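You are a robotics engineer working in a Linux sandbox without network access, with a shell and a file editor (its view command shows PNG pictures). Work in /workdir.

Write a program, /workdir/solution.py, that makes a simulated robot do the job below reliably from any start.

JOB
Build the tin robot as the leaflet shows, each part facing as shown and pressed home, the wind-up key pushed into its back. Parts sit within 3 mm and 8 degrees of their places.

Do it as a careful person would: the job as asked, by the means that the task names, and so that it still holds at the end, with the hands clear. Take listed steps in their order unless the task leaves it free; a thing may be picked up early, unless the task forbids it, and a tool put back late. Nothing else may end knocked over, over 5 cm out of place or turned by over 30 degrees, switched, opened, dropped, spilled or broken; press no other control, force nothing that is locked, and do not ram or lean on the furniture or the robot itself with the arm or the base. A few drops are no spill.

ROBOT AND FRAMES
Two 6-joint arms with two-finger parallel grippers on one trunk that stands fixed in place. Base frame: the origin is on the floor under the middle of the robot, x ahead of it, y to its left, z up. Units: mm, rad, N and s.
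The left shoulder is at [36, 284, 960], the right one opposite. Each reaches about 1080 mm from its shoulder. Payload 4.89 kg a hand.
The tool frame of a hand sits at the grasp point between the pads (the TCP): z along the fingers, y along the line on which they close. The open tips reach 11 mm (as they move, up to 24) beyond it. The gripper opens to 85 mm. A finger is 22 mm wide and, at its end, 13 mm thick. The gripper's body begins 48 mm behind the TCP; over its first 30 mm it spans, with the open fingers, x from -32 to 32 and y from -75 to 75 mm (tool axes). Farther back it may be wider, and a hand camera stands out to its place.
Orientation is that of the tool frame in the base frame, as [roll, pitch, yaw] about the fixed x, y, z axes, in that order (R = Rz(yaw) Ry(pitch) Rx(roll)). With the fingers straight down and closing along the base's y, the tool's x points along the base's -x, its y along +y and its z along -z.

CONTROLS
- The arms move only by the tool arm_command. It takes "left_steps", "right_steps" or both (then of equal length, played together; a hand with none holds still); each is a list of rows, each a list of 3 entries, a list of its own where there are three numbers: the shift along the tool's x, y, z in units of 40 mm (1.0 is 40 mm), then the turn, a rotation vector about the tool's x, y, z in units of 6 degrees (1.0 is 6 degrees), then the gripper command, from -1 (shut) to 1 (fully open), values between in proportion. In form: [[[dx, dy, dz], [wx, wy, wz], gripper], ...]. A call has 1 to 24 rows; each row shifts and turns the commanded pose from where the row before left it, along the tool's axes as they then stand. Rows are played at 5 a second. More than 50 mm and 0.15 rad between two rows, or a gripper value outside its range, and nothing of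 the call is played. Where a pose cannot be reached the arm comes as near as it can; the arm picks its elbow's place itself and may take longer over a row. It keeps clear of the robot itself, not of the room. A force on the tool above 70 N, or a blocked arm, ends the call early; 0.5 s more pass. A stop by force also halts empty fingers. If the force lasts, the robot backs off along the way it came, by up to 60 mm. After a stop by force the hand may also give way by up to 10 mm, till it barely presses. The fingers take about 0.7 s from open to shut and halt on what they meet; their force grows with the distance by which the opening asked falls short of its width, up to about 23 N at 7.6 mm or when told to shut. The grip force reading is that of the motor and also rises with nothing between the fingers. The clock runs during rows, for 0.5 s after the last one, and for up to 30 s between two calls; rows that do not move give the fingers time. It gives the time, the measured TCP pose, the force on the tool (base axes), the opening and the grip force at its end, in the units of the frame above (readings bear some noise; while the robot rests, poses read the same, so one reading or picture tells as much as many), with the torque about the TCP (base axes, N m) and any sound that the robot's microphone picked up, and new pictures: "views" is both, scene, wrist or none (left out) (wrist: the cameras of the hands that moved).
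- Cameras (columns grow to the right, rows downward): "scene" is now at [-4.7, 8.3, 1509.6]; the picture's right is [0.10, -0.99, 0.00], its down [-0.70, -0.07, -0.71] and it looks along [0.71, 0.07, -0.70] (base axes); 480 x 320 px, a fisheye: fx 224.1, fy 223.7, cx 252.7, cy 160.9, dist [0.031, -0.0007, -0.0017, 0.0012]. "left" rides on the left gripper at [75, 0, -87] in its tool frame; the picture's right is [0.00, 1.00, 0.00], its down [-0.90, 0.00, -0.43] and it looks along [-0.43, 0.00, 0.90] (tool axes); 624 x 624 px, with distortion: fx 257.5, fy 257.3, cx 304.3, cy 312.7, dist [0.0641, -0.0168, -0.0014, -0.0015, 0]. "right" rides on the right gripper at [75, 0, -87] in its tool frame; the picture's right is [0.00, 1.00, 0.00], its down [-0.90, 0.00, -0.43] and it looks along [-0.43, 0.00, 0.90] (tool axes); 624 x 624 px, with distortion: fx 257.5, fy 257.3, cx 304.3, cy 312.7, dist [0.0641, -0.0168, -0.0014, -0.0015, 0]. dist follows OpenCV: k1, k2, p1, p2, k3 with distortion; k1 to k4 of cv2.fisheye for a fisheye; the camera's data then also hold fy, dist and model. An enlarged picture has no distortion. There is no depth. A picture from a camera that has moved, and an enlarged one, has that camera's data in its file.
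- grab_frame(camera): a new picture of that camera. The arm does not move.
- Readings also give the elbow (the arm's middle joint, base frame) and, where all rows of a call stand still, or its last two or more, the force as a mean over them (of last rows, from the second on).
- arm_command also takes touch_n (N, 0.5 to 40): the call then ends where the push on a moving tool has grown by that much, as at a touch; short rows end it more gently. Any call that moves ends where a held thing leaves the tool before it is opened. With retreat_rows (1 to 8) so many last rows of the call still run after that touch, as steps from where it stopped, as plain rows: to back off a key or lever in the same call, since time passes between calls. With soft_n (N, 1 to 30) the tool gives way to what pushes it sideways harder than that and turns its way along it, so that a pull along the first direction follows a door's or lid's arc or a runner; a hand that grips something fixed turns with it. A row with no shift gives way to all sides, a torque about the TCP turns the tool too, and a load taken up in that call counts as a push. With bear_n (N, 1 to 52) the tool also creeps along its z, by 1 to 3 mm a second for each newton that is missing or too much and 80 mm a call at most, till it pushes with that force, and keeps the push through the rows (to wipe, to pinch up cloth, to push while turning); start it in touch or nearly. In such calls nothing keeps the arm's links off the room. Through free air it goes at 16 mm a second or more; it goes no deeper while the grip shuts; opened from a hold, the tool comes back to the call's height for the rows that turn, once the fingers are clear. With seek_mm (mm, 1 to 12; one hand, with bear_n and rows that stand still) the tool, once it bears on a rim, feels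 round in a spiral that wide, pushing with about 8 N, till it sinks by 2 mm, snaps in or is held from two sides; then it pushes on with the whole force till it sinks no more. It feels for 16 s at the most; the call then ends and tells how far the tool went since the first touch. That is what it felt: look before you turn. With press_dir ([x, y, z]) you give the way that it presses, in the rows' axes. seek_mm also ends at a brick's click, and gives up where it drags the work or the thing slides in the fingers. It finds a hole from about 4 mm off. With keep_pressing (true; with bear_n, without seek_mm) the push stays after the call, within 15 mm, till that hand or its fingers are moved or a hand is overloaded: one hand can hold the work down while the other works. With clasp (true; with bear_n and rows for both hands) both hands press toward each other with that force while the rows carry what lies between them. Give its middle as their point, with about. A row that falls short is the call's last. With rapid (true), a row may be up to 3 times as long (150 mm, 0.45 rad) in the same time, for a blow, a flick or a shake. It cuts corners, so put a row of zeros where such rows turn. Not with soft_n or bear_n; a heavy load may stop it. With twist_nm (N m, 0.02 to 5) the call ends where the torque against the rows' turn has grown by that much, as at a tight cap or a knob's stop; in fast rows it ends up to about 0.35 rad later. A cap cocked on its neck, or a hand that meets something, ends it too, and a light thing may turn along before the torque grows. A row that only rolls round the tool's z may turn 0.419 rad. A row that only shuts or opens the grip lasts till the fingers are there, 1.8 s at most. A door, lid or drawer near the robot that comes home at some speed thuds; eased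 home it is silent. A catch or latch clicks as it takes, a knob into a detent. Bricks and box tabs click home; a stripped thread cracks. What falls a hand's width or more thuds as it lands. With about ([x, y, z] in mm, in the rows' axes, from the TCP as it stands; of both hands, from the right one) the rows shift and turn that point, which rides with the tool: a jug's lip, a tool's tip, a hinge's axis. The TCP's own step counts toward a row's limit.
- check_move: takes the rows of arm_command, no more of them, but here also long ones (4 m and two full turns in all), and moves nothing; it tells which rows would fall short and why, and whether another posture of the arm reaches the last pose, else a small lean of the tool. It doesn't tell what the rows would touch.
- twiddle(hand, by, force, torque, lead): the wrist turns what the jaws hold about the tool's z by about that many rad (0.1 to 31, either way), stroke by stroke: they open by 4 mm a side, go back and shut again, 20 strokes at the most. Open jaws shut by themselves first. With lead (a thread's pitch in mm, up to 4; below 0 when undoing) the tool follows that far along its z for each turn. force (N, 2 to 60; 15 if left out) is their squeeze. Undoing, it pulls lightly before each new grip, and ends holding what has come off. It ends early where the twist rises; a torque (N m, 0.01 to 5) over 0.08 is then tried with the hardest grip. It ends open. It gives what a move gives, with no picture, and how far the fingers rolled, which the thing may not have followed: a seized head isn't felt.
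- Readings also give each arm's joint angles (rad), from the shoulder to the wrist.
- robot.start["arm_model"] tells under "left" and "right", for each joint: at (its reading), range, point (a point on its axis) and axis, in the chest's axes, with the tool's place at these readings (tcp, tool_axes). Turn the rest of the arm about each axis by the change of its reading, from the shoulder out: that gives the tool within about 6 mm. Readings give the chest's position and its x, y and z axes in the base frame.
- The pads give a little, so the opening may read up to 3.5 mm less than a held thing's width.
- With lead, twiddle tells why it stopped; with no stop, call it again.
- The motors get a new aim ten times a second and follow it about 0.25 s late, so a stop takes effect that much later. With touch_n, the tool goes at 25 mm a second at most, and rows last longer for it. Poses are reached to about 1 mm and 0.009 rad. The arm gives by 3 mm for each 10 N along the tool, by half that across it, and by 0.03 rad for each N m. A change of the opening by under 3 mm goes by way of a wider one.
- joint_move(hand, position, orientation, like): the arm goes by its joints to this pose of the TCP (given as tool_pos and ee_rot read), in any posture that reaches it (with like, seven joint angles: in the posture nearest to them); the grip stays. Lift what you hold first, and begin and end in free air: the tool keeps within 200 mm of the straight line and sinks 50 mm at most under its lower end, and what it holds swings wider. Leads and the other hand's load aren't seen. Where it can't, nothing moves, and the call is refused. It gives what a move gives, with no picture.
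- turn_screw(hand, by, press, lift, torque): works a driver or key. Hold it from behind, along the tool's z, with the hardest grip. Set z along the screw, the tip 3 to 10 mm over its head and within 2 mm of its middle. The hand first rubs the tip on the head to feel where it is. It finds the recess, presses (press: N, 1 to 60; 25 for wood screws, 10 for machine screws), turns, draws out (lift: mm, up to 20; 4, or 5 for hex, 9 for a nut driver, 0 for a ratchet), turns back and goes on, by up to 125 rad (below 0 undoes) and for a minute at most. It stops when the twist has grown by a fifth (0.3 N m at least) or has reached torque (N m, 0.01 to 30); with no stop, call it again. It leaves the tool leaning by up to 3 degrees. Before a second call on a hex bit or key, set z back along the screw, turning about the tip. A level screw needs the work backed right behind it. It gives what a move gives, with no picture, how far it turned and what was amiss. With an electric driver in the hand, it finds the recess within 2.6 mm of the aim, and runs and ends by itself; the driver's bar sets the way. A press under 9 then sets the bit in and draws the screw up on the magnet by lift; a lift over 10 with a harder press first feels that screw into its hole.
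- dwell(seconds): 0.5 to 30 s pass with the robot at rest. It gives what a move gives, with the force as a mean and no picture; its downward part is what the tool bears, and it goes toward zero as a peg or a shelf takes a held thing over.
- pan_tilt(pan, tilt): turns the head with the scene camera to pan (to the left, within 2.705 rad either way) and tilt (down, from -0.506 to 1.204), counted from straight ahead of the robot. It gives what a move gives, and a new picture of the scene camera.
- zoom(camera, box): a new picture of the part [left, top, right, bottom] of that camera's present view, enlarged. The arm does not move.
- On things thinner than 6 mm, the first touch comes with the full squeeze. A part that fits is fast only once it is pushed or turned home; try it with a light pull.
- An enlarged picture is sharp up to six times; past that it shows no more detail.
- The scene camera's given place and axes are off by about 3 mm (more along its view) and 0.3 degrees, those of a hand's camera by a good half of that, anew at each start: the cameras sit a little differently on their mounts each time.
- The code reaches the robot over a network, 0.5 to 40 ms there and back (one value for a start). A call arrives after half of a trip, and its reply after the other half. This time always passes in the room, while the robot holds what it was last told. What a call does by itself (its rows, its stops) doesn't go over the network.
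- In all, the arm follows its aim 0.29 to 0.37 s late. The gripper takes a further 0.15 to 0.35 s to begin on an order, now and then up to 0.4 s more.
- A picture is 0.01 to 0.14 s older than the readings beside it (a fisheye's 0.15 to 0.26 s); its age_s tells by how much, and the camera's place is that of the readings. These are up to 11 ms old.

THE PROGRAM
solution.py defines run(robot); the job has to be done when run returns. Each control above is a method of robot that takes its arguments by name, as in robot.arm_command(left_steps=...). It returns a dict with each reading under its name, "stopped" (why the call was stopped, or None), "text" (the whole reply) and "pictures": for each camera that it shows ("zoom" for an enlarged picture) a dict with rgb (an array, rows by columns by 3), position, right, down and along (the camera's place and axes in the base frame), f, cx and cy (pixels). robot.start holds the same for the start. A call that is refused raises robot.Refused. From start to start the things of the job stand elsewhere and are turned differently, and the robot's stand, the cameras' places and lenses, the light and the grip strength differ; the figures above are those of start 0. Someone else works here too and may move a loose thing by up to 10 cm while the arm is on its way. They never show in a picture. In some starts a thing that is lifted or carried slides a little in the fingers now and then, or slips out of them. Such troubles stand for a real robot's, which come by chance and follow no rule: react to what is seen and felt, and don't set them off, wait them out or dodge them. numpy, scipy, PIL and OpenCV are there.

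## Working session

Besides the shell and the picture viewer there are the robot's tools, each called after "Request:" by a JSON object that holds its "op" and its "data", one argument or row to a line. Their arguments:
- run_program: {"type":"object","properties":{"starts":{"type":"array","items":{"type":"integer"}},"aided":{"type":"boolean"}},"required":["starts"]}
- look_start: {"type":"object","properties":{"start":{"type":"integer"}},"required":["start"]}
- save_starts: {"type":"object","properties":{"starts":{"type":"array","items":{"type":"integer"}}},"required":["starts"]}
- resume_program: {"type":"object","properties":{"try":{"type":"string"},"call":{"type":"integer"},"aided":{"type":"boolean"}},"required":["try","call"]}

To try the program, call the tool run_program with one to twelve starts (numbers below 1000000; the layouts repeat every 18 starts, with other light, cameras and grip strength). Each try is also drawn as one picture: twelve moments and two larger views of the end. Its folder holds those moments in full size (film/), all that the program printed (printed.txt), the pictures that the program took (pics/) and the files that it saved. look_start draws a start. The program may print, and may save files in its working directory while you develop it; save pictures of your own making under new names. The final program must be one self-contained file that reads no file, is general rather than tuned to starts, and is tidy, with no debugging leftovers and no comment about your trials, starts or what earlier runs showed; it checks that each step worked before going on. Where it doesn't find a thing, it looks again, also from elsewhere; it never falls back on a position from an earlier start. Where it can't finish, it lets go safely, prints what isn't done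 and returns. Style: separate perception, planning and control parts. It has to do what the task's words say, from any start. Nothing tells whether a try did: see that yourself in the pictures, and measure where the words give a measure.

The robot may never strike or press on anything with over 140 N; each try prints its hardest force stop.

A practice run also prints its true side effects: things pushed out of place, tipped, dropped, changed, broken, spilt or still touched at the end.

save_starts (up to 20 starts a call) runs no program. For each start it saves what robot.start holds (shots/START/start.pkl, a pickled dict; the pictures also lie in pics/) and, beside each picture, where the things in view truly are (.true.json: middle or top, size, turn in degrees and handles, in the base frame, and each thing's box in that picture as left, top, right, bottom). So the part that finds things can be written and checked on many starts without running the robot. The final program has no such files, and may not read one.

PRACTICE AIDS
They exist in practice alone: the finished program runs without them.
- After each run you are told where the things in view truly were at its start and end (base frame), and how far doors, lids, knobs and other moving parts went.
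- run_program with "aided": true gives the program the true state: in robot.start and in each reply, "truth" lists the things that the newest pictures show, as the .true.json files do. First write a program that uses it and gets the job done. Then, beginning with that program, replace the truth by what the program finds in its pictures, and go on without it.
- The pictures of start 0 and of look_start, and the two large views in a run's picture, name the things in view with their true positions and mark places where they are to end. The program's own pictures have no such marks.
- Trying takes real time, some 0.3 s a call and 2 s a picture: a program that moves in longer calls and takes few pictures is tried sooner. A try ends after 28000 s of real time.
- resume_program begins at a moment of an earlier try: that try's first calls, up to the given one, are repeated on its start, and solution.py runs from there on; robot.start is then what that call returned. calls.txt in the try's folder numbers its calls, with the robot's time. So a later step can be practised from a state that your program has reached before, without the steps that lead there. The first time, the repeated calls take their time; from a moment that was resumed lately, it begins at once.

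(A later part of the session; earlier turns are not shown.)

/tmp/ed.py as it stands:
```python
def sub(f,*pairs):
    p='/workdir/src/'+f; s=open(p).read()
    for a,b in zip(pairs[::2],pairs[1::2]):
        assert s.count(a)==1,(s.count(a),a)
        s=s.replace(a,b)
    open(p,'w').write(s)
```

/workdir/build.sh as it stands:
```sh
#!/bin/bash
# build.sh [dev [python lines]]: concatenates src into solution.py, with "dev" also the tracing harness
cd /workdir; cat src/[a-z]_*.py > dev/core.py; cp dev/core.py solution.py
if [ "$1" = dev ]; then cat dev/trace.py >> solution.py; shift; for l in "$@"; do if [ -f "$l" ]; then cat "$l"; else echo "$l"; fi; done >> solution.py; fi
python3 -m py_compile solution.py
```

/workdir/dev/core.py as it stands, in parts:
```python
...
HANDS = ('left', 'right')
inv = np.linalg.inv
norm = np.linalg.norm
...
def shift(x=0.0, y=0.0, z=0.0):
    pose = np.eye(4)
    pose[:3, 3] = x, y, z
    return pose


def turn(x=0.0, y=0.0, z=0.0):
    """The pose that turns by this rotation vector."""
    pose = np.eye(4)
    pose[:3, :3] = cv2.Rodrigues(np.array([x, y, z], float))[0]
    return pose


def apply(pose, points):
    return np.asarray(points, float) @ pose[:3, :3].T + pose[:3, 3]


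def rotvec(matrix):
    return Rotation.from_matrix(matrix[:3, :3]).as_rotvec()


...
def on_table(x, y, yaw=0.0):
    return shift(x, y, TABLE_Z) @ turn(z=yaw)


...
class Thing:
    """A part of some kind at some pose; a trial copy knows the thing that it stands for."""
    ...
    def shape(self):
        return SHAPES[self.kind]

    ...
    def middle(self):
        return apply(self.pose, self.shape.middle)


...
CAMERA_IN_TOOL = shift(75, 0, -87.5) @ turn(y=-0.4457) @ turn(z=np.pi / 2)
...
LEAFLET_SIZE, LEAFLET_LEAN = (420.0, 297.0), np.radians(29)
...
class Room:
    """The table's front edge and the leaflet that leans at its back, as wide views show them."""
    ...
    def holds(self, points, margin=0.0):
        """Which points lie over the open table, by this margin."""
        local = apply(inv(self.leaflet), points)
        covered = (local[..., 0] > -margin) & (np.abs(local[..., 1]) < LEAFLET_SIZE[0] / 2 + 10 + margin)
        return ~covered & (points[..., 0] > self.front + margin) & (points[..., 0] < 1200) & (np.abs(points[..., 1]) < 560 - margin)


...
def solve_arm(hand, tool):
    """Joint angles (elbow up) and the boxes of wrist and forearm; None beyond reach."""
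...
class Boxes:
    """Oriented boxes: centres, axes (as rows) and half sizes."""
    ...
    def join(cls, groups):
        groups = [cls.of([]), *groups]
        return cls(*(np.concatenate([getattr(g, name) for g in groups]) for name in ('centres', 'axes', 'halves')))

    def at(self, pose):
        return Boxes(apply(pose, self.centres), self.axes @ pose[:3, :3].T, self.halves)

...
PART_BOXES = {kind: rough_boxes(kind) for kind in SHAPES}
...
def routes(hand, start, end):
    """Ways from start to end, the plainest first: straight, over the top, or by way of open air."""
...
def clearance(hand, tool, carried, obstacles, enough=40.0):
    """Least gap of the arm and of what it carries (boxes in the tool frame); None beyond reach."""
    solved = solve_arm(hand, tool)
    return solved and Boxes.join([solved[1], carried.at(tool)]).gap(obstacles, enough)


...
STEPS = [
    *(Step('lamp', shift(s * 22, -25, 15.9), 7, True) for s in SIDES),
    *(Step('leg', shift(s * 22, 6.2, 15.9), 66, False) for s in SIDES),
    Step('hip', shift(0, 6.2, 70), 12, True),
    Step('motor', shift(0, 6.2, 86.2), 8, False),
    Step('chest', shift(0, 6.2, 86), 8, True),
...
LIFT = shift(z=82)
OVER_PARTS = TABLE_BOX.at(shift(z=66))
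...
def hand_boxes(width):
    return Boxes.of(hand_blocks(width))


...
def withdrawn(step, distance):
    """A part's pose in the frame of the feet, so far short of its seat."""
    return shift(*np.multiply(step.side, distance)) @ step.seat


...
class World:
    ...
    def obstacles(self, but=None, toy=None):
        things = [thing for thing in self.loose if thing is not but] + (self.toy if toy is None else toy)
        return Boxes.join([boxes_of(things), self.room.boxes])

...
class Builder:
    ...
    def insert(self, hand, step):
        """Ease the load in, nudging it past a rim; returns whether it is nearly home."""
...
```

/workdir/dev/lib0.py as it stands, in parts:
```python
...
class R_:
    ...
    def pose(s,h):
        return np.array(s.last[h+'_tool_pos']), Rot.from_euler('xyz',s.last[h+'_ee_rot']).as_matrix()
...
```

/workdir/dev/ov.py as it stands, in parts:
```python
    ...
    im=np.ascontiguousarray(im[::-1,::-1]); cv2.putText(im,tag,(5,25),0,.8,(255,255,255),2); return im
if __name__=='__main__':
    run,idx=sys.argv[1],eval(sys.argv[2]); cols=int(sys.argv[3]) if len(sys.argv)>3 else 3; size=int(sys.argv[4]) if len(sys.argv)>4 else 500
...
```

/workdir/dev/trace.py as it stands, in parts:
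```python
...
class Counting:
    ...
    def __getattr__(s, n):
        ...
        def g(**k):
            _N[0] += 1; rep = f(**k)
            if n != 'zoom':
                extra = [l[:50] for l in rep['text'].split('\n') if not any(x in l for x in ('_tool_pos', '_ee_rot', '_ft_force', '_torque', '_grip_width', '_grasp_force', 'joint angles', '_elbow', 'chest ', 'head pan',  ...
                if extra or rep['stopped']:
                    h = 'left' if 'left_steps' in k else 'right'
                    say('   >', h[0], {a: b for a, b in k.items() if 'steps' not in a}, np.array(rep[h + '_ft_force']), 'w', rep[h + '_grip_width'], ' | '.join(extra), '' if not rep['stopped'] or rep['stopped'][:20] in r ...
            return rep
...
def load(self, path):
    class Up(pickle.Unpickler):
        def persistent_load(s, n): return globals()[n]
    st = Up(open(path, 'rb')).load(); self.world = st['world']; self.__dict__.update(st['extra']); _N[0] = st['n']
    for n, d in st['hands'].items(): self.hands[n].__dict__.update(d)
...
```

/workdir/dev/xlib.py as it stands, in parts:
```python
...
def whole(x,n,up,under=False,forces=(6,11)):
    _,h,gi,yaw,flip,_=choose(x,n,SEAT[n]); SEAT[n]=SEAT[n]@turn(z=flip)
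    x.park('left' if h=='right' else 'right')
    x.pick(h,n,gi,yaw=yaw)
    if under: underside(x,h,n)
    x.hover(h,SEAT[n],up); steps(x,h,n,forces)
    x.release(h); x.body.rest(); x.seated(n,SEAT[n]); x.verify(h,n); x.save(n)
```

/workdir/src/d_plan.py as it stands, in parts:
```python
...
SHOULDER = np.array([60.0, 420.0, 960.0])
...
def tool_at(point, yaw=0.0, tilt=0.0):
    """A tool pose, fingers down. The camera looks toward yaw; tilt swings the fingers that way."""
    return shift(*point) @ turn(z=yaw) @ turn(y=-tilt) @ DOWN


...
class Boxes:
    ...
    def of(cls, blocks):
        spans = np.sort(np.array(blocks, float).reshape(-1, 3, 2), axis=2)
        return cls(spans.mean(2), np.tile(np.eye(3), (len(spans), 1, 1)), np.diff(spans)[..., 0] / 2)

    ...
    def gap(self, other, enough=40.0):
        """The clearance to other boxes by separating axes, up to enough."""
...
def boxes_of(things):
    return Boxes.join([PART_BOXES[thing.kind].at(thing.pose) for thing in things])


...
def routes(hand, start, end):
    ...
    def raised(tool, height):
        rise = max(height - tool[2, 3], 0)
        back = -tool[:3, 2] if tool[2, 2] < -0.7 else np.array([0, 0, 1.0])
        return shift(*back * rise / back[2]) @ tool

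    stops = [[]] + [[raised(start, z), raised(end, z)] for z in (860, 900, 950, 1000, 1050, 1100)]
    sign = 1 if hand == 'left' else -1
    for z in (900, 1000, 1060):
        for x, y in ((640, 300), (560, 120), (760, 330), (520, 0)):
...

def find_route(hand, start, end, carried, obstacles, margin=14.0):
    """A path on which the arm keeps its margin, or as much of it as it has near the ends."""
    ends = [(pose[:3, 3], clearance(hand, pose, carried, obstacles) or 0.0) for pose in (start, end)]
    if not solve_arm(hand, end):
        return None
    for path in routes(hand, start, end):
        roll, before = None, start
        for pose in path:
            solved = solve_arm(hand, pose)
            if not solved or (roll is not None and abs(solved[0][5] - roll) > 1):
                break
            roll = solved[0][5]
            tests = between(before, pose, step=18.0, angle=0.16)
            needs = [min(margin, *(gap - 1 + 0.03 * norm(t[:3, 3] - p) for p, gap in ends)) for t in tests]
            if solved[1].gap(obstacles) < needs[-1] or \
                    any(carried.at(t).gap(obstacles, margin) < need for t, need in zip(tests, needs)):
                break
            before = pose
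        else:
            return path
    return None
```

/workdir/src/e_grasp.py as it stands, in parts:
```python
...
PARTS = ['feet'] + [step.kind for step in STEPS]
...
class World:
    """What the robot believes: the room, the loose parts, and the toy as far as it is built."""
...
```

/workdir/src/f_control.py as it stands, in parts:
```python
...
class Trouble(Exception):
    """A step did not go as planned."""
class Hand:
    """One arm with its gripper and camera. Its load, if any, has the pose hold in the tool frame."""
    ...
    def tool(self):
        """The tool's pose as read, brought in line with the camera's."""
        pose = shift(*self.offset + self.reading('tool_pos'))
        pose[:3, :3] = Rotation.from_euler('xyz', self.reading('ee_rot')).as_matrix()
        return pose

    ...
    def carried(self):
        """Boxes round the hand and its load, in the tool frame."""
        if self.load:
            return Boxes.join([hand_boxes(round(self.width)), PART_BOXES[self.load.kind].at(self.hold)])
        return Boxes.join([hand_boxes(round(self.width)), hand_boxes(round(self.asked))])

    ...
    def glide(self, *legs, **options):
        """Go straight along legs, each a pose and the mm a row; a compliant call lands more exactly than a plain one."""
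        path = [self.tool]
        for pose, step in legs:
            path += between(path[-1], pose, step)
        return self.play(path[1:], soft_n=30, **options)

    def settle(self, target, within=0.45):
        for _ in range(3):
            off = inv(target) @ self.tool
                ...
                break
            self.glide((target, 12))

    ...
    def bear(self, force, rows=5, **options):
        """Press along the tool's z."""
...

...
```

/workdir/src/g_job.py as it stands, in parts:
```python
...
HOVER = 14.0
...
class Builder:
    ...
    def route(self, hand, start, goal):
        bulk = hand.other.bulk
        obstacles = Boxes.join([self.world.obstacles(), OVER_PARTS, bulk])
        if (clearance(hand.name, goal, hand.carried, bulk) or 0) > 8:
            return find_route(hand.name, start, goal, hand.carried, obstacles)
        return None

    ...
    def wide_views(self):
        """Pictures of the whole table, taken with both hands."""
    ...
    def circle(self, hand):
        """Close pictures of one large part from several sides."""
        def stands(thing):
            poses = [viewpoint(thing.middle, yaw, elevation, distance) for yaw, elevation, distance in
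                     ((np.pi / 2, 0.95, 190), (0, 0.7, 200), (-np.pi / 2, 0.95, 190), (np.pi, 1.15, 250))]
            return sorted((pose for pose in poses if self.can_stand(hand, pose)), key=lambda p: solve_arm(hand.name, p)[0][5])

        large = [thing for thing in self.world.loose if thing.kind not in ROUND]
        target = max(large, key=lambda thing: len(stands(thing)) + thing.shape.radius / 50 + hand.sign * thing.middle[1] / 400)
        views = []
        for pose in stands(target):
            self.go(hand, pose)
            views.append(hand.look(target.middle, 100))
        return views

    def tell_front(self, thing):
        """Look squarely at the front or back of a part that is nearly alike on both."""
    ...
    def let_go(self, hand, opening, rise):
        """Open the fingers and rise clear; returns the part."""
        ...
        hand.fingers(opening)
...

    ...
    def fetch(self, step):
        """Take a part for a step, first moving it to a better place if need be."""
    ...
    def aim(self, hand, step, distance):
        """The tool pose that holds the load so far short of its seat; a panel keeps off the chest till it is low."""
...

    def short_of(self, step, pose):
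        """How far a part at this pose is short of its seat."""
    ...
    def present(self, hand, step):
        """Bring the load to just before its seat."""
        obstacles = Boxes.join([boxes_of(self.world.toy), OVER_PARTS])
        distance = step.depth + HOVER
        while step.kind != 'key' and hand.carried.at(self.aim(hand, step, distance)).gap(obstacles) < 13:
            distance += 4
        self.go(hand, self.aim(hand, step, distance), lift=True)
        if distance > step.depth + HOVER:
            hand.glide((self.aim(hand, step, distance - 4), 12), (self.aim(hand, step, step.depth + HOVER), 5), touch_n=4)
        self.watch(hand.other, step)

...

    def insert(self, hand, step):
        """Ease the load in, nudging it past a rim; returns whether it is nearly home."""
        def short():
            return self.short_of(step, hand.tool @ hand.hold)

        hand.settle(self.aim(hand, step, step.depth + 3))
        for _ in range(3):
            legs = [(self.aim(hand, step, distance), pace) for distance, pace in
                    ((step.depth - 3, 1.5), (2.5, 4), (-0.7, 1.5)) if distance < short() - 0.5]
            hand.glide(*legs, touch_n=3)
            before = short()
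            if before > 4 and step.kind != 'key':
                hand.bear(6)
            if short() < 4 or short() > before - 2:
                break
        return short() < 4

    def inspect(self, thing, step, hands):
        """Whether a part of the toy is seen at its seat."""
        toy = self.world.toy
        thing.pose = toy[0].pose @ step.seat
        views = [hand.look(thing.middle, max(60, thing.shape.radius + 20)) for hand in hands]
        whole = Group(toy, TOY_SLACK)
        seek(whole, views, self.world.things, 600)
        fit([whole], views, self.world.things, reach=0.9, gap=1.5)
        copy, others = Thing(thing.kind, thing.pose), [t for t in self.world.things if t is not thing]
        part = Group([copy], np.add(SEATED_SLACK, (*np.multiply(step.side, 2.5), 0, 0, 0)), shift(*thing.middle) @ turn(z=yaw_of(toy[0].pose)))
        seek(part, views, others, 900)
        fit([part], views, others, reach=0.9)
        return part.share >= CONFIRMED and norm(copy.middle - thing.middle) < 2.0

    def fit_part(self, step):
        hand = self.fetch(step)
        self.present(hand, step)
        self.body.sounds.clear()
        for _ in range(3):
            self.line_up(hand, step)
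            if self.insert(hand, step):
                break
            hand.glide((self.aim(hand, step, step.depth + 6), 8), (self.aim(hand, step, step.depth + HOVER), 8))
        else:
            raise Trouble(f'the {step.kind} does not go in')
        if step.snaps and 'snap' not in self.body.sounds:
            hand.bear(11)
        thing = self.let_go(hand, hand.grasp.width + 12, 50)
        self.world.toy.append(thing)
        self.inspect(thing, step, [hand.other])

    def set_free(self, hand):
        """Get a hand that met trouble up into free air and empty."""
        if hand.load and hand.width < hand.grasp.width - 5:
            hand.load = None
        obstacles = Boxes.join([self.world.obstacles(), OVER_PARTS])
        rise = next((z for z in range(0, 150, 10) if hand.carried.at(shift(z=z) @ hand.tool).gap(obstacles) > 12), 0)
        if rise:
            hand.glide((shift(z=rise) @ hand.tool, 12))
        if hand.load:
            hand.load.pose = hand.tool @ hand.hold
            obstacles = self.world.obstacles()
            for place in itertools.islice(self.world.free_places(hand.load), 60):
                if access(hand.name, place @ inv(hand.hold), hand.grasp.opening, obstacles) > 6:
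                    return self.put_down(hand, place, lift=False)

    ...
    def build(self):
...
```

```bash
cd /workdir; grep -v "^ \|^Trace\|stopped in row.*the force" runs/023_start2/trace.txt | sed 's/ r\[0. 0. 0.\]//; s/  */ /g' | cut -c1-200 | awk '/found/ {print substr($0,1,60); next} {print}' | grep -v "fit take\|fit put_down"
```

```text
[10 c12] calib {'left': '[ 2.1 0.7 -1.3] [-0.02, -0.16, -0.18] 2.5', 'right': '[ 0.6 -2.6 0.2] [-0.29, -0.15, -0.0] 0.8'} shares lam77 fee67 che49 hip67 lam77 bea78 col68 mot68 arm56 hea52 arm49 yok55
[62 c24] calib {'left': '[-1. 1.3 -0.8] [-0.05, -0.1, -0.11] 4.1', 'right': '[-1.6 -2.2 0.6] [-0.29, -0.13, 0.02] 1.1'} shares lam77 fee61 che51 hip64 lam72 bea78 col59 mot69 arm56 hea47 arm48 yok52 k
[80 c31] found lamp 820.1,-454.1,119; feet 895.9,-233.5,-20;
[80 c31] == state foundation call 31 cpu 39
[89 c35] took hip left w 57.1 (57) tilt 0 [0. 0. 0.8]
[111 c44] took aerial right w 12.4 (12) tilt 0 [0.3 0. 0.5]
[131 c53] took feet right w 52.1 (52) tilt 0 [0.2 0. 0.9]
[131 c54] > r {} [-1.4 1.2 -0.5] w 0.0 stopped in row 8 (right hand): the held thing left 
[133 c54] TROUBLE in go the right hand was stopped: stopped in row 8 (right hand): the held thing left the tool; the commanded pose is now the measured one
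[133 c54] == state look_around call 54 cpu 43
[148 c68] found lamp 819.8,-454.2,119; chest 802.6,210.0,101
[148 c68] == state foundation call 68 cpu 52
[167 c72] took feet right w 51.8 (52) tilt 0 [-0.1 0. 0.6]
[180 c78] == state 1 lamp call 78 cpu 54
[193 c83] took lamp right w 17.6 (17.9) tilt 0 [-0.1 0. 0.6]
[201 c87] fit line_up [33, 34] feet 0.53/702 [-0. 0.5 0.2] r[ 0. -0.1 0.3] | lamp 0.59/83 [ 0.7 0. -0.4] r[-0.3 -0.5 -0.1]
[201 c87] fit line_up [33, 34] lamp 0.59/82 [ 0. -0. -0.] r[-0.5 -0.3 -0.6]
[205 c89] insert True [0. 0.2 1.7] r[ 0.3 0.1 -0.3]
[205 c90] > r {'bear_n': 11} [-2.4 -2.2 9.7] w 17.6 heard: snap 
[210 c93] fit inspect [35] toy 0.60/522 [ 0.3 -0. -0.2] r[ 0.1 -0.1 -0.3]
[210 c93] fit inspect [35] lamp 0.49/61 [ 0.1 0.2 -0.1] r[ 1.8 -2.2 0.6]
[210 c93] == state 2 lamp call 93 cpu 56
[226 c100] TROUBLE in take the fingers did not find the lamp
[226 c100] == state look_around call 100 cpu 57
[240 c114] fit look_around [37, 38, 39, 40, 41, 42, 43, 44] toy 0.61/1455 [ 0.1 -0.3 0. ] r[ 0. 0. -0.]
[240 c114] found chest 802.9,209.8,101; beacon 757.1,-185.2,
[240 c114] == state 2 lamp call 114 cpu 66
[259 c118] took lamp left w 18.2 (17.9) tilt 29 [-0.2 -0. 0.3]
[283 c128] took lamp left w 17.4 (17.9) tilt 0 [0.2 0. 0.9]
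[290 c132] fit line_up [48, 49] toy 0.54/757 [-0.4 -0.5 0.3] r[-0. -0.1 -0.1] | lamp 0.55/74 [ 0.4 -0.2 -0.7] r[-0.2 0.6 0.1]
[290 c132] fit line_up [48, 49] lamp 0.54/76 [ 0.2 0. -0.1] r[-0.1 -2. 1.2]
[294 c134] insert True [ 0.2 -0.2 1.7] r[-0.1 -0.1 -0.1]
[294 c135] > l {'bear_n': 11} [-2. 2.3 10.4] w 17.4 heard: snap 
[299 c138] fit inspect [50] toy 0.60/541 [-0.5 0.2 0.2] r[-0.1 -0. -0.2]
[299 c138] fit inspect [50] lamp 0.48/67 [-0. 0.1 0. ] r[ 1.2 1.7 -1.8]
[299 c138] == state 3 leg call 138 cpu 69
[311 c143] took leg right w 30.0 (30) tilt 0 [0.6 0. 0.2]
[316 c146] fit line_up [52, 53] toy 0.60/1179 [0.1 0.3 0.2] r[-0. -0.1 -0. ] | leg 0.55/560 [ 0.6 0.3 -0.7] r[ 0.3 -0.2 -0.7]
[316 c146] fit line_up [52, 53] leg 0.55/560 [-0. -0. -0.] r[-0. 0. 0.1]
[324 c148] insert True [-0.9 -0.6 0.6] r[-0.2 0.3 0.1]
[327 c151] fit inspect [54] toy 0.52/941 [-0.3 1. 0.2] r[ 0. -0. 0.2]
[327 c151] fit inspect [54] leg 0.54/466 [-0.2 -0.1 0.3] r[ 0.3 -0.4 0.2]
[327 c151] == state 4 leg call 151 cpu 73
[339 c156] took leg right w 30.0 (30) tilt 0 [0.7 0. 0.7]
[343 c159] fit line_up [56, 57] toy 0.56/989 [ 0.4 -0.5 0.1] r[ 0. -0.1 -0. ] | leg 0.54/568 [ 0.1 0. -0.3] r[-0. 0.2 0.2]
[343 c159] fit line_up [56, 57] leg 0.54/565 [-0. -0. 0.] r[-0.1 -0. 0. ]
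[352 c161] insert True [-0.9 0.4 0.3] r[-0. 0.3 0.3]
[354 c164] fit inspect [58] toy 0.49/1186 [0.7 0.4 0.1] r[-0.1 -0.1 1. ]
[354 c164] fit inspect [58] leg 0.53/465 [-0. 0. 0.1] r[ 0.4 -0.4 -0.8]
[354 c164] == state 5 hip call 164 cpu 78
[366 c169] took hip left w 56.7 (57) tilt 0 [0.4 0. 0.7]
[373 c173] fit line_up [60, 61] toy 0.46/1458 [ 0.1 -0.9 0.3] r[-0. -0. -0.2] | hip 0.55/389 [-0.3 0.3 4.9] r[ 0. 0.2 -0. ]
[373 c173] fit line_up [60, 61] hip 0.57/392 [-0.1 -0. 0.1] r[0.1 0.3 0. ]
[379 c175] insert True [ 0.3 -0.3 0.6] r[-0.1 -0. -0.1]
[382 c178] fit inspect [62] toy 0.41/1192 [-0.3 0.9 0.3] r[-0.1 0. 0.3]
[382 c178] fit inspect [62] hip 0.49/314 [-0.2 0.4 0.2] r[-0.3 -0.2 -1.2]
[382 c178] == state 6 motor call 178 cpu 81
[396 c183] took motor right w 28.0 (27.8) tilt 0 [0.4 0. 0.7]
[399 c186] fit line_up [64, 65] toy 0.43/1111 [-0.2 -0.1 0.2] r[ 0.2 -0.1 -0.4] | motor 0.62/453 [ 0.2 0. -0.1] r[ 0.2 0.1 -0.2]
[399 c186] fit line_up [64, 65] motor 0.62/452 [ 0. -0. 0.] r[0. 0. 0.1]
[406 c190] insert True [-0.4 0.2 -0.1] r[-0.1 0.3 -0.1]
[408 c193] fit inspect [66] toy 0.48/715 [ 0.8 -0.9 -0.2] r[-0.1 0.2 0. ]
[408 c193] fit inspect [66] motor 0.61/263 [ 0.3 0.3 -0.1] r[-0. -0.2 -0.4]
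[408 c193] == state 7 chest call 193 cpu 84
[423 c198] took chest left w 50.0 (50) tilt 0 [-0. 0. 1.1]
[423 c199] > l {} [-0.8 0.9 -1.2] w 0.0 stopped in row 10 (left hand): the held thing left 
[426 c199] TROUBLE in go the left hand was stopped: stopped in row 10 (left hand): the held thing left the tool; the commanded pose is now the measured one
[426 c199] == state look_around call 199 cpu 85
[441 c213] fit look_around [68, 69, 70, 71, 72, 73, 74, 75] toy 0.45/2098 [-0.4 0.3 0. ] r[-0. -0. -0.2]
[451 c215] found beacon 757.2,-185.1,172; collar 879.0,84.2,
[451 c215] == state 7 chest call 215 cpu 94
[464 c220] took chest left w 50.1 (50) tilt 0 [0. 0. 0.5]
[474 c225] fit line_up [78, 79] toy 0.47/1628 [0. 0.1 0.3] r[-0. 0.1 0.4] | chest 0.50/1194 [ 0.2 -0.1 -0.5] r[-0.1 -0.1 0. ]
[474 c225] fit line_up [78, 79] chest 0.50/1192 [0. 0. 0.] r[ 0. 0. -0.]
[482 c228] > l {'bear_n': 6} [-2. -0.3 3.5] w 50.1 heard: snap 
[483 c228] insert True [ 0.1 -0.3 0.7] r[-0. -0.1 0.2]
[486 c231] fit inspect [80] toy 0.42/1404 [-0.2 0.7 0.4] r[-0.1 0.1 0.3]
[486 c231] fit inspect [80] chest 0.43/804 [-0.1 -0. 0.2] r[-0.2 -0.4 0.1]
[486 c231] == state 8 panel call 231 cpu 102
[498 c235] took panel right w 14.0 (13.6) tilt 14 [-0.2 0. -0.1] r[-0. 0. -0.]
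[522 c246] took panel right w 40.1 (40.2) tilt 0 [-0.3 0. -0.2]
[531 c251] fit line_up [84, 85] toy 0.36/1856 [-0.5 -0.8 0.1] r[-0.1 -0. 0.1] | panel 0.57/354 [ 0.6 -0.1 -0.3] r[ 0.2 -0.5 0.1]
[531 c251] fit line_up [84, 85] panel 0.58/354 [0. 0. 0.] r[0. 0.1 0.2]
[539 c255] insert True [-0.1 0.5 0.6] r[0.4 0.1 0.3]
[542 c258] fit inspect [86] toy 0.40/1239 [ 1.2 -0.2 0.2] r[ 0.3 -0.1 0.1]
[542 c258] fit inspect [86] panel 0.51/284 [ 0.1 -0.1 -0.4] r[ 0.3 0.1 -0.4]
[542 c258] == state 9 key call 258 cpu 107
[554 c262] took key right w 37.2 (38.8) tilt 0 [-0.1 0. 0.6]
[588 c274] took key left w 37.5 (38.8) tilt 0 [-0.6 0. 0.2]
[588 c274] TROUBLE in go the left hand has no free way
[600 c280] == state look_around call 280 cpu 110
[617 c295] fit look_around [91, 92, 93, 94, 95, 96, 97, 98] toy 0.40/3287 [-1. 0.5 0. ] r[ 0. 0. -0.1]
[617 c295] found beacon 757.5,-185.0,172; collar 877.7,84.9,
[617 c295] == state 9 key call 295 cpu 118
[646 c302] took key left w 37.3 (38.8) tilt 0 [0.2 0. 0.6]
[646 c302] TROUBLE in go the left hand has no free way
[646 c302] == state end call 302 cpu 119
[646 c302] toy [730.2 59.9 740.3] r[ 0.3 0.1 -89.2]
```

View /workdir/runs/023_start2/film.png

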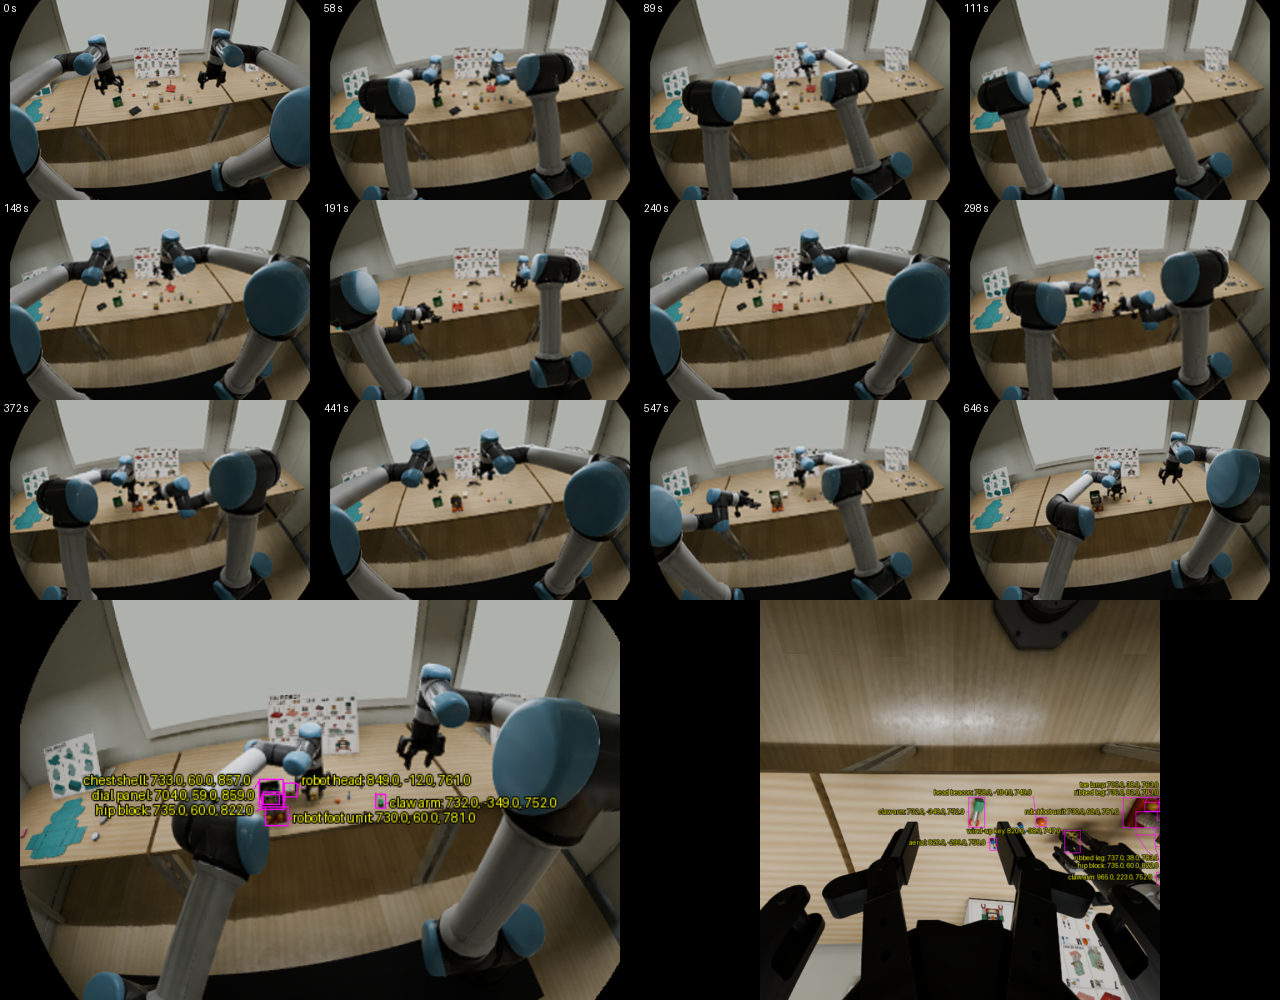

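```bash
cd /workdir; grep "found" runs/023_start2/trace.txt | tr ';' '\n' | grep "feet\|chest\|lamp\|key" | tr '\n' ';'; echo; sed -n '/c93\] == state/,/c100\] TROUBLE/p' runs/023_start2/trace.txt; sed -n '94,101p' runs/023_start2/calls.txt; ls runs/023_start2 runs/023_start2/film | head -40
cat > dev/st.py <<'E'
import sys; sys.path.insert(0,'/workdir/dev')
import core, pickle
from core import *
np.set_printoptions(precision=1,suppress=True,linewidth=200)
def P(p): return f'{p[:3,3]} r{np.degrees(rotvec(p))}'
def _blank(n): return getattr(core,n).__new__(getattr(core,n))
def _tuple(n,t): return getattr(core,n)(*t)
def state(path):
    class Up(pickle.Unpickler):
        def persistent_load(s,n): return globals()[n]
    return Up(open(path,'rb')).load()
E
cat > /tmp/t7.py <<'E'
import sys; sys.path.insert(0,'/workdir/dev')
from st import *
S=state('/workdir/runs/023_start2/s302.pkl'); W=S['world']; h=S['hands']['left']; step=STEPS[8]
goal=W.toy[0].pose@withdrawn(step,step.depth+14)@inv(h['hold']); start=LIFT@h['load'].pose@inv(h['hold'])
print(P(start),solve_arm('left',start)[0],P(goal),solve_arm('left',goal)[0])
car=Boxes.join([hand_boxes(37),PART_BOXES['key'].at(h['hold'])]); ob=Boxes.join([W.obstacles(),OVER_PARTS])
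for k,path in enumerate(routes('left',start,goal)):
    print(k,[None if (c:=clearance('left',p,car,ob)) is None else round(c) for p in path])
    if k>6: break
E
python3 /tmp/t7.py
```

```text
[80 c31] found lamp 820.1,-454.1,119; feet 895.9,-233.5,-20; chest 802.6,209.8,102; lamp 964.5,117.9,-150; key 845.1,-121.4,-175;[148 c68] found lamp 819.8,-454.2,119; chest 802.6,210.0,101; lamp 965.2,117.6,-150; key 845.0,-121.9,-174; feet 899.4,-229.2,-22;[240 c114] found chest 802.9,209.8,101; key 845.3,-121.6,-174; lamp 1005.7,193.6,156; key 844.5,-121.7,-173; chest 801.3,209.5,101; key 819.4,-98.2,96;
[210 c93] == state 2 lamp call 93 cpu 56
[217 c96]   fit take [36] lamp 0.79/57 [-0.6  0.3 -0. ] r[-0. -0.  0.]
[226 c100] TROUBLE in take the fingers did not find the lamp
94 214.2 s arm_command
95 217.0 s arm_command
96 217.0 s zoom
97 221.3 s arm_command
98 222.8 s arm_command
99 224.4 s arm_command
100 226.1 s arm_command
101 229.4 s arm_command
runs/023_start2:
calls.txt
film
film.png
pics
printed.txt
s100.pkl
s114.pkl
s138.pkl
s151.pkl
s164.pkl
s178.pkl
s193.pkl
s199.pkl
s215.pkl
s231.pkl
s258.pkl
s280.pkl
s295.pkl
s302.pkl
s31.pkl
s54.pkl
s68.pkl
s78.pkl
s93.pkl
solution.py
trace.txt
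v

runs/023_start2/film:
00_0s.png
01_58s.png
02_89s.png
03_111s.png
04_148s.png
05_191s.png
06_240s.png
07_298s.png
08_372s.png
09_441s.png
[ 795.4 -101.3  846.7] r[-179.8   -7.7   -0. ] [ 0.5  1.2  0.4  1.6  1.6 -2.6] [835.2  60.7 874.3] r[ -1.2 179.9   0.4] [0.3 1.  0.8 1.8 1.6 0.3]
0 [17, 18, 20, 21, 22, 14, 15, 16, 17, 18, 19, 20, 21, 23, 24, 25, 21, 19, 16, 14, 13, 13, 13, 15]
1 [29, 30, 31, 31, 29, 23, 21, 21, 21, 22, 24, 26, 27, 28, 28, 28, 25, 23, 19, 16, 14, 13, 13, 13, 15]
2 [40, 40, 40, 40, 40, 40, 40, 40, 38, 36, 34, 33, 33, 33, 32, 32, 32, 27, 23, 19, 16, 14, 13, 13, 13, 15, 15]
3 [40, None, None, None, None, None, None, None, 40, 40, 40, 40, 40, 40, 39, 39, 39, 39, 39, 39, 39, 40, 40, 40, 40, 40, 40, 15, 15]
4 [40, None, None, None, None, None, None, None, None, None, None, None, None, None, None, None, 40, 40, 40, 40, 40, 40, 40, 40, 40, 40, 40, 40, 40, 15, 15]
5 [40, None, None, None, None, None, None, None, None, None, None, None, None, None, None, None, None, None, None, None, None, None, None, None, None, None, None, None, None, 40, 40, 15, 15]
6 [40, None, None, None, None, None, None, None, None, None, None, None, None, None, None, None, None, None, None, None, None, None, None, None, None, None, None, None, None, None, None, 40, 40, 40, 15, 15]
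7 [40, 40, 40, 40, 31, 24, 8, -3, -4, -3, -1, 0, 3, 5, 20, 38, 40, 40, 40, 40, 40, 40, 40, 40, 40, 40, 40, 40, 37, 8, -3, 15, 15]
```

```bash
cd /workdir
cp /tmp/ed.py dev/ed.py
python3 - <<'E'
import sys; sys.path.insert(0,'/tmp')
from ed import sub
sub('d_plan.py','''        rise = max(height - tool[2, 3], 0)
        back = -tool[:3, 2] if tool[2, 2] < -0.7 else np.array([0, 0, 1.0])
        return shift(*back * rise / back[2]) @ tool

    stops = [[]] + [[raised(start, z), raised(end, z)] for z in (860, 900, 950, 1000, 1050, 1100)]
    sign = 1 if hand == 'left' else -1
''','''        """The pose lifted to a height, and drawn in toward the shoulder as far as the reach asks."""
        inward = (SHOULDER * (1, sign, 1) - tool[:3, 3]) * (1, 1, 0)
        poses = [shift(*inward * share + (0, 0, max(height - tool[2, 3], 0))) @ tool for share in np.arange(0, 0.3, 0.02)]
        return next((pose for pose in poses if solve_arm(hand, pose)), poses[0])

    sign = 1 if hand == 'left' else -1
    stops = [[]] + [[raised(start, z), raised(end, z)] for z in (860, 900, 950, 1000, 1050, 1100)]
''','''def find_route(hand, start, end, carried, obstacles, margin=14.0):''','''def find_route(hand, start, end, carried, obstacles, margin):''')
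sub('g_job.py','''            return find_route(hand.name, start, goal, hand.carried, obstacles)
''','''            return find_route(hand.name, start, goal, hand.carried, obstacles, 16) or \\
                find_route(hand.name, start, goal, hand.carried, obstacles, 10)
''')
p='/workdir/src/g_job.py'; s=open(p).read()
a=s.index('    def insert('); b=s.index('    def inspect(')
s=s[:a]+'''    def insert(self, hand, step):
        """Line the load up and ease it in, nudging it past a rim; returns whether it is nearly home."""
        def short():
            return self.short_of(step, hand.tool @ hand.hold)

        self.line_up(hand, step)
        hand.settle(self.aim(hand, step, step.depth + 3))
        if step.kind == 'key':
            hand.glide((self.aim(hand, step, step.depth - 17), 2), touch_n=3)
            self.line_up(hand, step)
            if short() > step.depth - 14:
                return False
        for _ in range(3):
            legs = [(self.aim(hand, step, distance), pace) for distance, pace in
                    ((step.depth - 3, 1.5), (2.5, 4), (-0.7, 1.5)) if distance < short() - 0.5]
            hand.glide(*legs, touch_n=3)
            before = short()
            if before > 4 and step.kind != 'key':
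                hand.bear(6)
            if short() < 4 or short() > before - 2:
                break
        return short() < 4

    def back_out(self, hand, step):
        """Draw the load straight back to before its seat."""
        way = self.world.toy[0].pose[:3, :3] @ step.side * (step.depth + HOVER - self.short_of(step, hand.tool @ hand.hold))
        if norm(way) > 2:
            hand.glide((shift(*way) @ hand.tool, 6))

'''+s[b:]
a=s.index('    def fit_part('); b=s.index('    def set_free(')
s=s[:a]+'''    def fit_part(self, step):
        hand = self.fetch(step)
        self.present(hand, step)
        self.body.sounds.clear()
        for _ in range(3):
            try:
                if self.insert(hand, step):
                    break
            except Trouble:
                self.back_out(hand, step)
                raise
            self.back_out(hand, step)
        else:
            raise Trouble(f'the {step.kind} does not go in')
        for force in (6, 9, 12, 15):
            if step.snaps and 'snap' not in self.body.sounds:
                hand.bear(force)
        thing = self.let_go(hand, hand.grasp.width + 12, 50)
        self.world.toy.append(thing)
        self.inspect(thing, step, [hand.other])

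'''+s[b:]
open(p,'w').write(s)
sub('g_job.py','''        distance = step.depth + HOVER
        while step.kind != 'key' and hand.carried.at(self.aim(hand, step, distance)).gap(obstacles) < 13:
            distance += 4
''','''        distance = step.depth + HOVER
        while step.kind != 'key' and hand.carried.at(self.aim(hand, step, distance)).gap(obstacles) < 13.5:
            distance += 4
''','''        if hand.load and hand.width < hand.grasp.width - 5:
            hand.load = None
''','''        if hand.load and hand.width < hand.grasp.width - 5:
            hand.load, hand.asked = None, hand.width
''')
p='/workdir/dev/trace.py'; s=open(p).read()
s=s.replace("""if extra or rep['stopped']:""","""if extra or rep['stopped'] or 'bear_n' in k:""").replace("'w', rep[h + '_grip_width'],","'w', rep[h + '_grip_width'], 'z', rep[h + '_tool_pos'][2],")
open(p,'w').write(s)
E
cat > dev/fake.py <<'E'
"""Kinematic stand-in: tests planning and routes with perfect perception."""
import sys; sys.path.insert(0,'/workdir/dev')
from st import *
import time, traceback
class Fake:
    class Refused(Exception): pass
    def __init__(s):
        s.tool={'left':tool_at((620,184,1088)),'right':tool_at((588,-310,1100))}; s.w={'left':85.,'right':85.}; s.t=0; s.calls=0; s.pics=0; s.notes=[]; s.start=s.reply(); s.start['pictures']={'left':None,'right':None}
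    def reply(s,stopped=None,text=''):
        d=dict(time=s.t,stopped=stopped,text=text)
        for h in HANDS: d[h+'_tool_pos']=s.tool[h][:3,3].copy(); d[h+'_ee_rot']=Rotation.from_matrix(s.tool[h][:3,:3]).as_euler('xyz'); d[h+'_grip_width']=s.w[h]; d[h+'_ft_force']=np.zeros(3)
        return d
    def dwell(s,seconds): s.t+=seconds; return s.reply()
    def arm_command(s,left_steps=None,right_steps=None,**o):
        s.calls+=1; n=len(left_steps or right_steps); assert 1<=n<=24; s.t+=0.5+0.2*n
        for h,rows in(('left',left_steps),('right',right_steps)):
            for d,w,g in rows or ():
                assert norm(d)*40<=50 and norm(w)*np.radians(6)<=0.15 and -1<=g<=1,(norm(d)*40,norm(w)*np.radians(6))
                s.tool[h]=s.tool[h]@shift(*np.array(d)*40)@turn(*np.array(w)*np.radians(6))
                if not solve_arm(h,s.tool[h]): s.notes.append(f'unreachable {h} {s.tool[h][:3,3]}')
                want=(g+1)*42.5
                if want==0: s.w[h]=s.closing
                else: s.w[h]=want
        if 'soft_n' not in o and 'bear_n' not in o and len(rows or [0])==2: s.t+=0.9
        return s.reply(text='heard: snap' if 'bear_n' in o else '')
def room_of(front,L):
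    R=Room.__new__(Room); R.front=front; R.leaflet=L; half,height=LEAFLET_SIZE[0]/2+20,LEAFLET_SIZE[1]
    R.boxes=Boxes.join([Boxes.of([((-3,120),(-half,half),(-60,height+5))]).at(L@turn(y=LEAFLET_LEAN)),Boxes.of([((20,220),(-half,half),(0,30))]).at(L)]); return R
def layout(s):
    if s<18:
        F,front,L=pickle.load(open(f'/workdir/dev/tiles/found{s}.pkl','rb')); return World(room_of(front,L),[Thing(k,p) for k,p,_ in F])
    r=np.random.default_rng(s); front=r.choice([535,585,635]); R=room_of(front,on_table(front+r.uniform(390,460),r.uniform(-140,140),r.uniform(-.17,.17))); T=[]; cy=r.uniform(-120,120)
    for k in PARTS:
        while 1:
            t=Thing(k,on_table(r.uniform(front+20,front+420),cy+r.uniform(-380,380),r.uniform(-3.14,3.14))); pts=apply(t.pose,t.shape.skin)
            if R.holds(pts,10).all() and boxes_of([t]).gap(R.boxes)>25 and boxes_of([t]).gap(boxes_of(T))>22 and min(norm(t.middle[:2]-(60,y)) for y in(420,-420))<1025: T.append(t); break
    return World(R,T)
class B(Builder):
    def pic(s,n): s.body.robot.pics+=n
    def survey(s):
        s.wide_views(); s.world=layout(s.n)
        for h in s.hands.values():
            if len(s.circle(h))<3: s.body.robot.notes.append('few calib views')
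        for t in s.world.loose: s.tell_front(t)
    def sight(s,*a,**k): s.pic(1); return True
    def line_up(s,hand,step):
        s.pic(2); o=hand.other; eye=o.tool@CAMERA_IN_TOOL; l=apply(inv(eye),(s.world.toy[0].pose@step.seat)[:3,3])
        if not(200<l[2]<400 and norm(l[:2])<130): s.body.robot.notes.append(f'no watcher {step.kind}')
    def inspect(s,*a): s.pic(1); return True
    def look_around(s): s.body.robot.notes.append('look_around')
    def take(s,t,g): s.body.robot.closing=g.width; s.takes+=1; return super().take(t,g)
    def park(s,h): s.parks+=1; super().park(h)
def look(s,p,r): s.body.robot.pics+=1
Hand.look=look; core.polish=lambda *a:1
if __name__=='__main__':
  for n in eval(sys.argv[1]):
    r=Fake(); b=B(r); b.n=n; b.parks=b.takes=0; t=time.process_time()
    try: b.build()
    except Exception: print(traceback.format_exc()[-700:])
    print(n,'parts',len(b.world.toy),f't {r.t:.0f} calls {r.calls} pics {r.pics} takes {b.takes} parks {b.parks} cpu {time.process_time()-t:.0f}',r.notes[:4],flush=True)
E
./build.sh dev; export OMP_NUM_THREADS=1; (python3 dev/fake.py "range(0,18)" > /tmp/a.txt 2>&1 & python3 dev/fake.py "range(18,36)" > /tmp/b.txt 2>&1; wait); cat /tmp/a.txt /tmp/b.txt | cut -c1-200
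```

```text
0 parts 18 t 569 calls 243 pics 99 takes 23 parks 7 cpu 12 []
1 parts 18 t 544 calls 224 pics 95 takes 20 parks 6 cpu 11 []
2 parts 18 t 640 calls 259 pics 103 takes 25 parks 5 cpu 14 []
3 parts 18 t 596 calls 249 pics 103 takes 24 parks 5 cpu 10 []
4 parts 18 t 570 calls 234 pics 96 takes 21 parks 10 cpu 9 []
5 parts 18 t 599 calls 245 pics 101 takes 23 parks 7 cpu 11 []
6 parts 18 t 542 calls 226 pics 95 takes 20 parks 5 cpu 8 []
Trouble: the right hand has no free way.
7 parts 18 t 550 calls 231 pics 93 takes 21 parks 9 cpu 12 ['look_around']
8 parts 18 t 557 calls 232 pics 97 takes 22 parks 5 cpu 13 []
9 parts 18 t 570 calls 241 pics 100 takes 23 parks 6 cpu 7 []
10 parts 18 t 532 calls 224 pics 95 takes 20 parks 7 cpu 7 []
11 parts 18 t 588 calls 242 pics 101 takes 23 parks 4 cpu 8 []
12 parts 18 t 627 calls 262 pics 105 takes 25 parks 9 cpu 9 []
13 parts 18 t 603 calls 249 pics 102 takes 24 parks 7 cpu 10 []
14 parts 18 t 531 calls 224 pics 95 takes 21 parks 3 cpu 10 []
15 parts 18 t 597 calls 249 pics 101 takes 23 parks 6 cpu 9 []
16 parts 18 t 563 calls 236 pics 99 takes 23 parks 4 cpu 12 []
17 parts 18 t 546 calls 231 pics 97 takes 22 parks 5 cpu 10 []
18 parts 18 t 589 calls 246 pics 101 takes 24 parks 6 cpu 11 []
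19 parts 18 t 593 calls 247 pics 101 takes 24 parks 5 cpu 12 []
Trouble: no way to move the feet.
Trouble: no way to move the feet.
Trouble: no way to move the feet.
Trouble: no way to move the feet.
Trouble: no way to move the feet.
20 parts 0 t 75 calls 27 pics 21 takes 2 parks 0 cpu 2 ['look_around', 'look_around', 'look_around', 'look_around']
Trouble: the right hand has no free way.
Trouble: the right hand has no free way.
Trouble: the right hand has no free way.
Trouble: the right hand has no free way.
Trouble: the right hand has no free way.
21 parts 5 t 232 calls 92 pics 41 takes 12 parks 8 cpu 5 ['look_around', 'look_around', 'look_around', 'look_around']
Trouble: no way to move the feet.
Trouble: no way to move the feet.
Trouble: no way to move the feet.
Trouble: no way to move the feet.
Trouble: no way to move the feet.
22 parts 0 t 108 calls 38 pics 24 takes 3 parks 2 cpu 4 ['look_around', 'look_around', 'look_around', 'look_around']
23 parts 18 t 523 calls 220 pics 95 takes 21 parks 3 cpu 11 []
24 parts 18 t 538 calls 231 pics 97 takes 22 parks 4 cpu 11 []
25 parts 18 t 533 calls 228 pics 97 takes 22 parks 3 cpu 10 []
Trouble: the right hand has no free way.
26 parts 18 t 647 calls 269 pics 108 takes 27 parks 4 cpu 13 ['look_around']
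Trouble: the right hand has no free way.
27 parts 18 t 519 calls 225 pics 92 takes 21 parks 6 cpu 8 ['look_around']
28 parts 18 t 596 calls 243 pics 100 takes 23 parks 6 cpu 7 []
29 parts 18 t 589 calls 239 pics 101 takes 24 parks 2 cpu 11 []
30 parts 18 t 527 calls 231 pics 95 takes 21 parks 6 cpu 7 []
31 parts 18 t 583 calls 244 pics 101 takes 23 parks 6 cpu 8 []
Trouble: no way to move the feet.
Trouble: no way to move the feet.
Trouble: no way to move the feet.
Trouble: no way to move the feet.
Trouble: no way to move the feet.
32 parts 0 t 66 calls 22 pics 19 takes 1 parks 0 cpu 1 ['look_around', 'look_around', 'look_around', 'look_around']
33 parts 18 t 579 calls 244 pics 101 takes 24 parks 4 cpu 12 []
34 parts 18 t 547 calls 234 pics 97 takes 21 parks 8 cpu 12 []
35 parts 18 t 503 calls 213 pics 92 takes 19 parks 6 cpu 9 []
```

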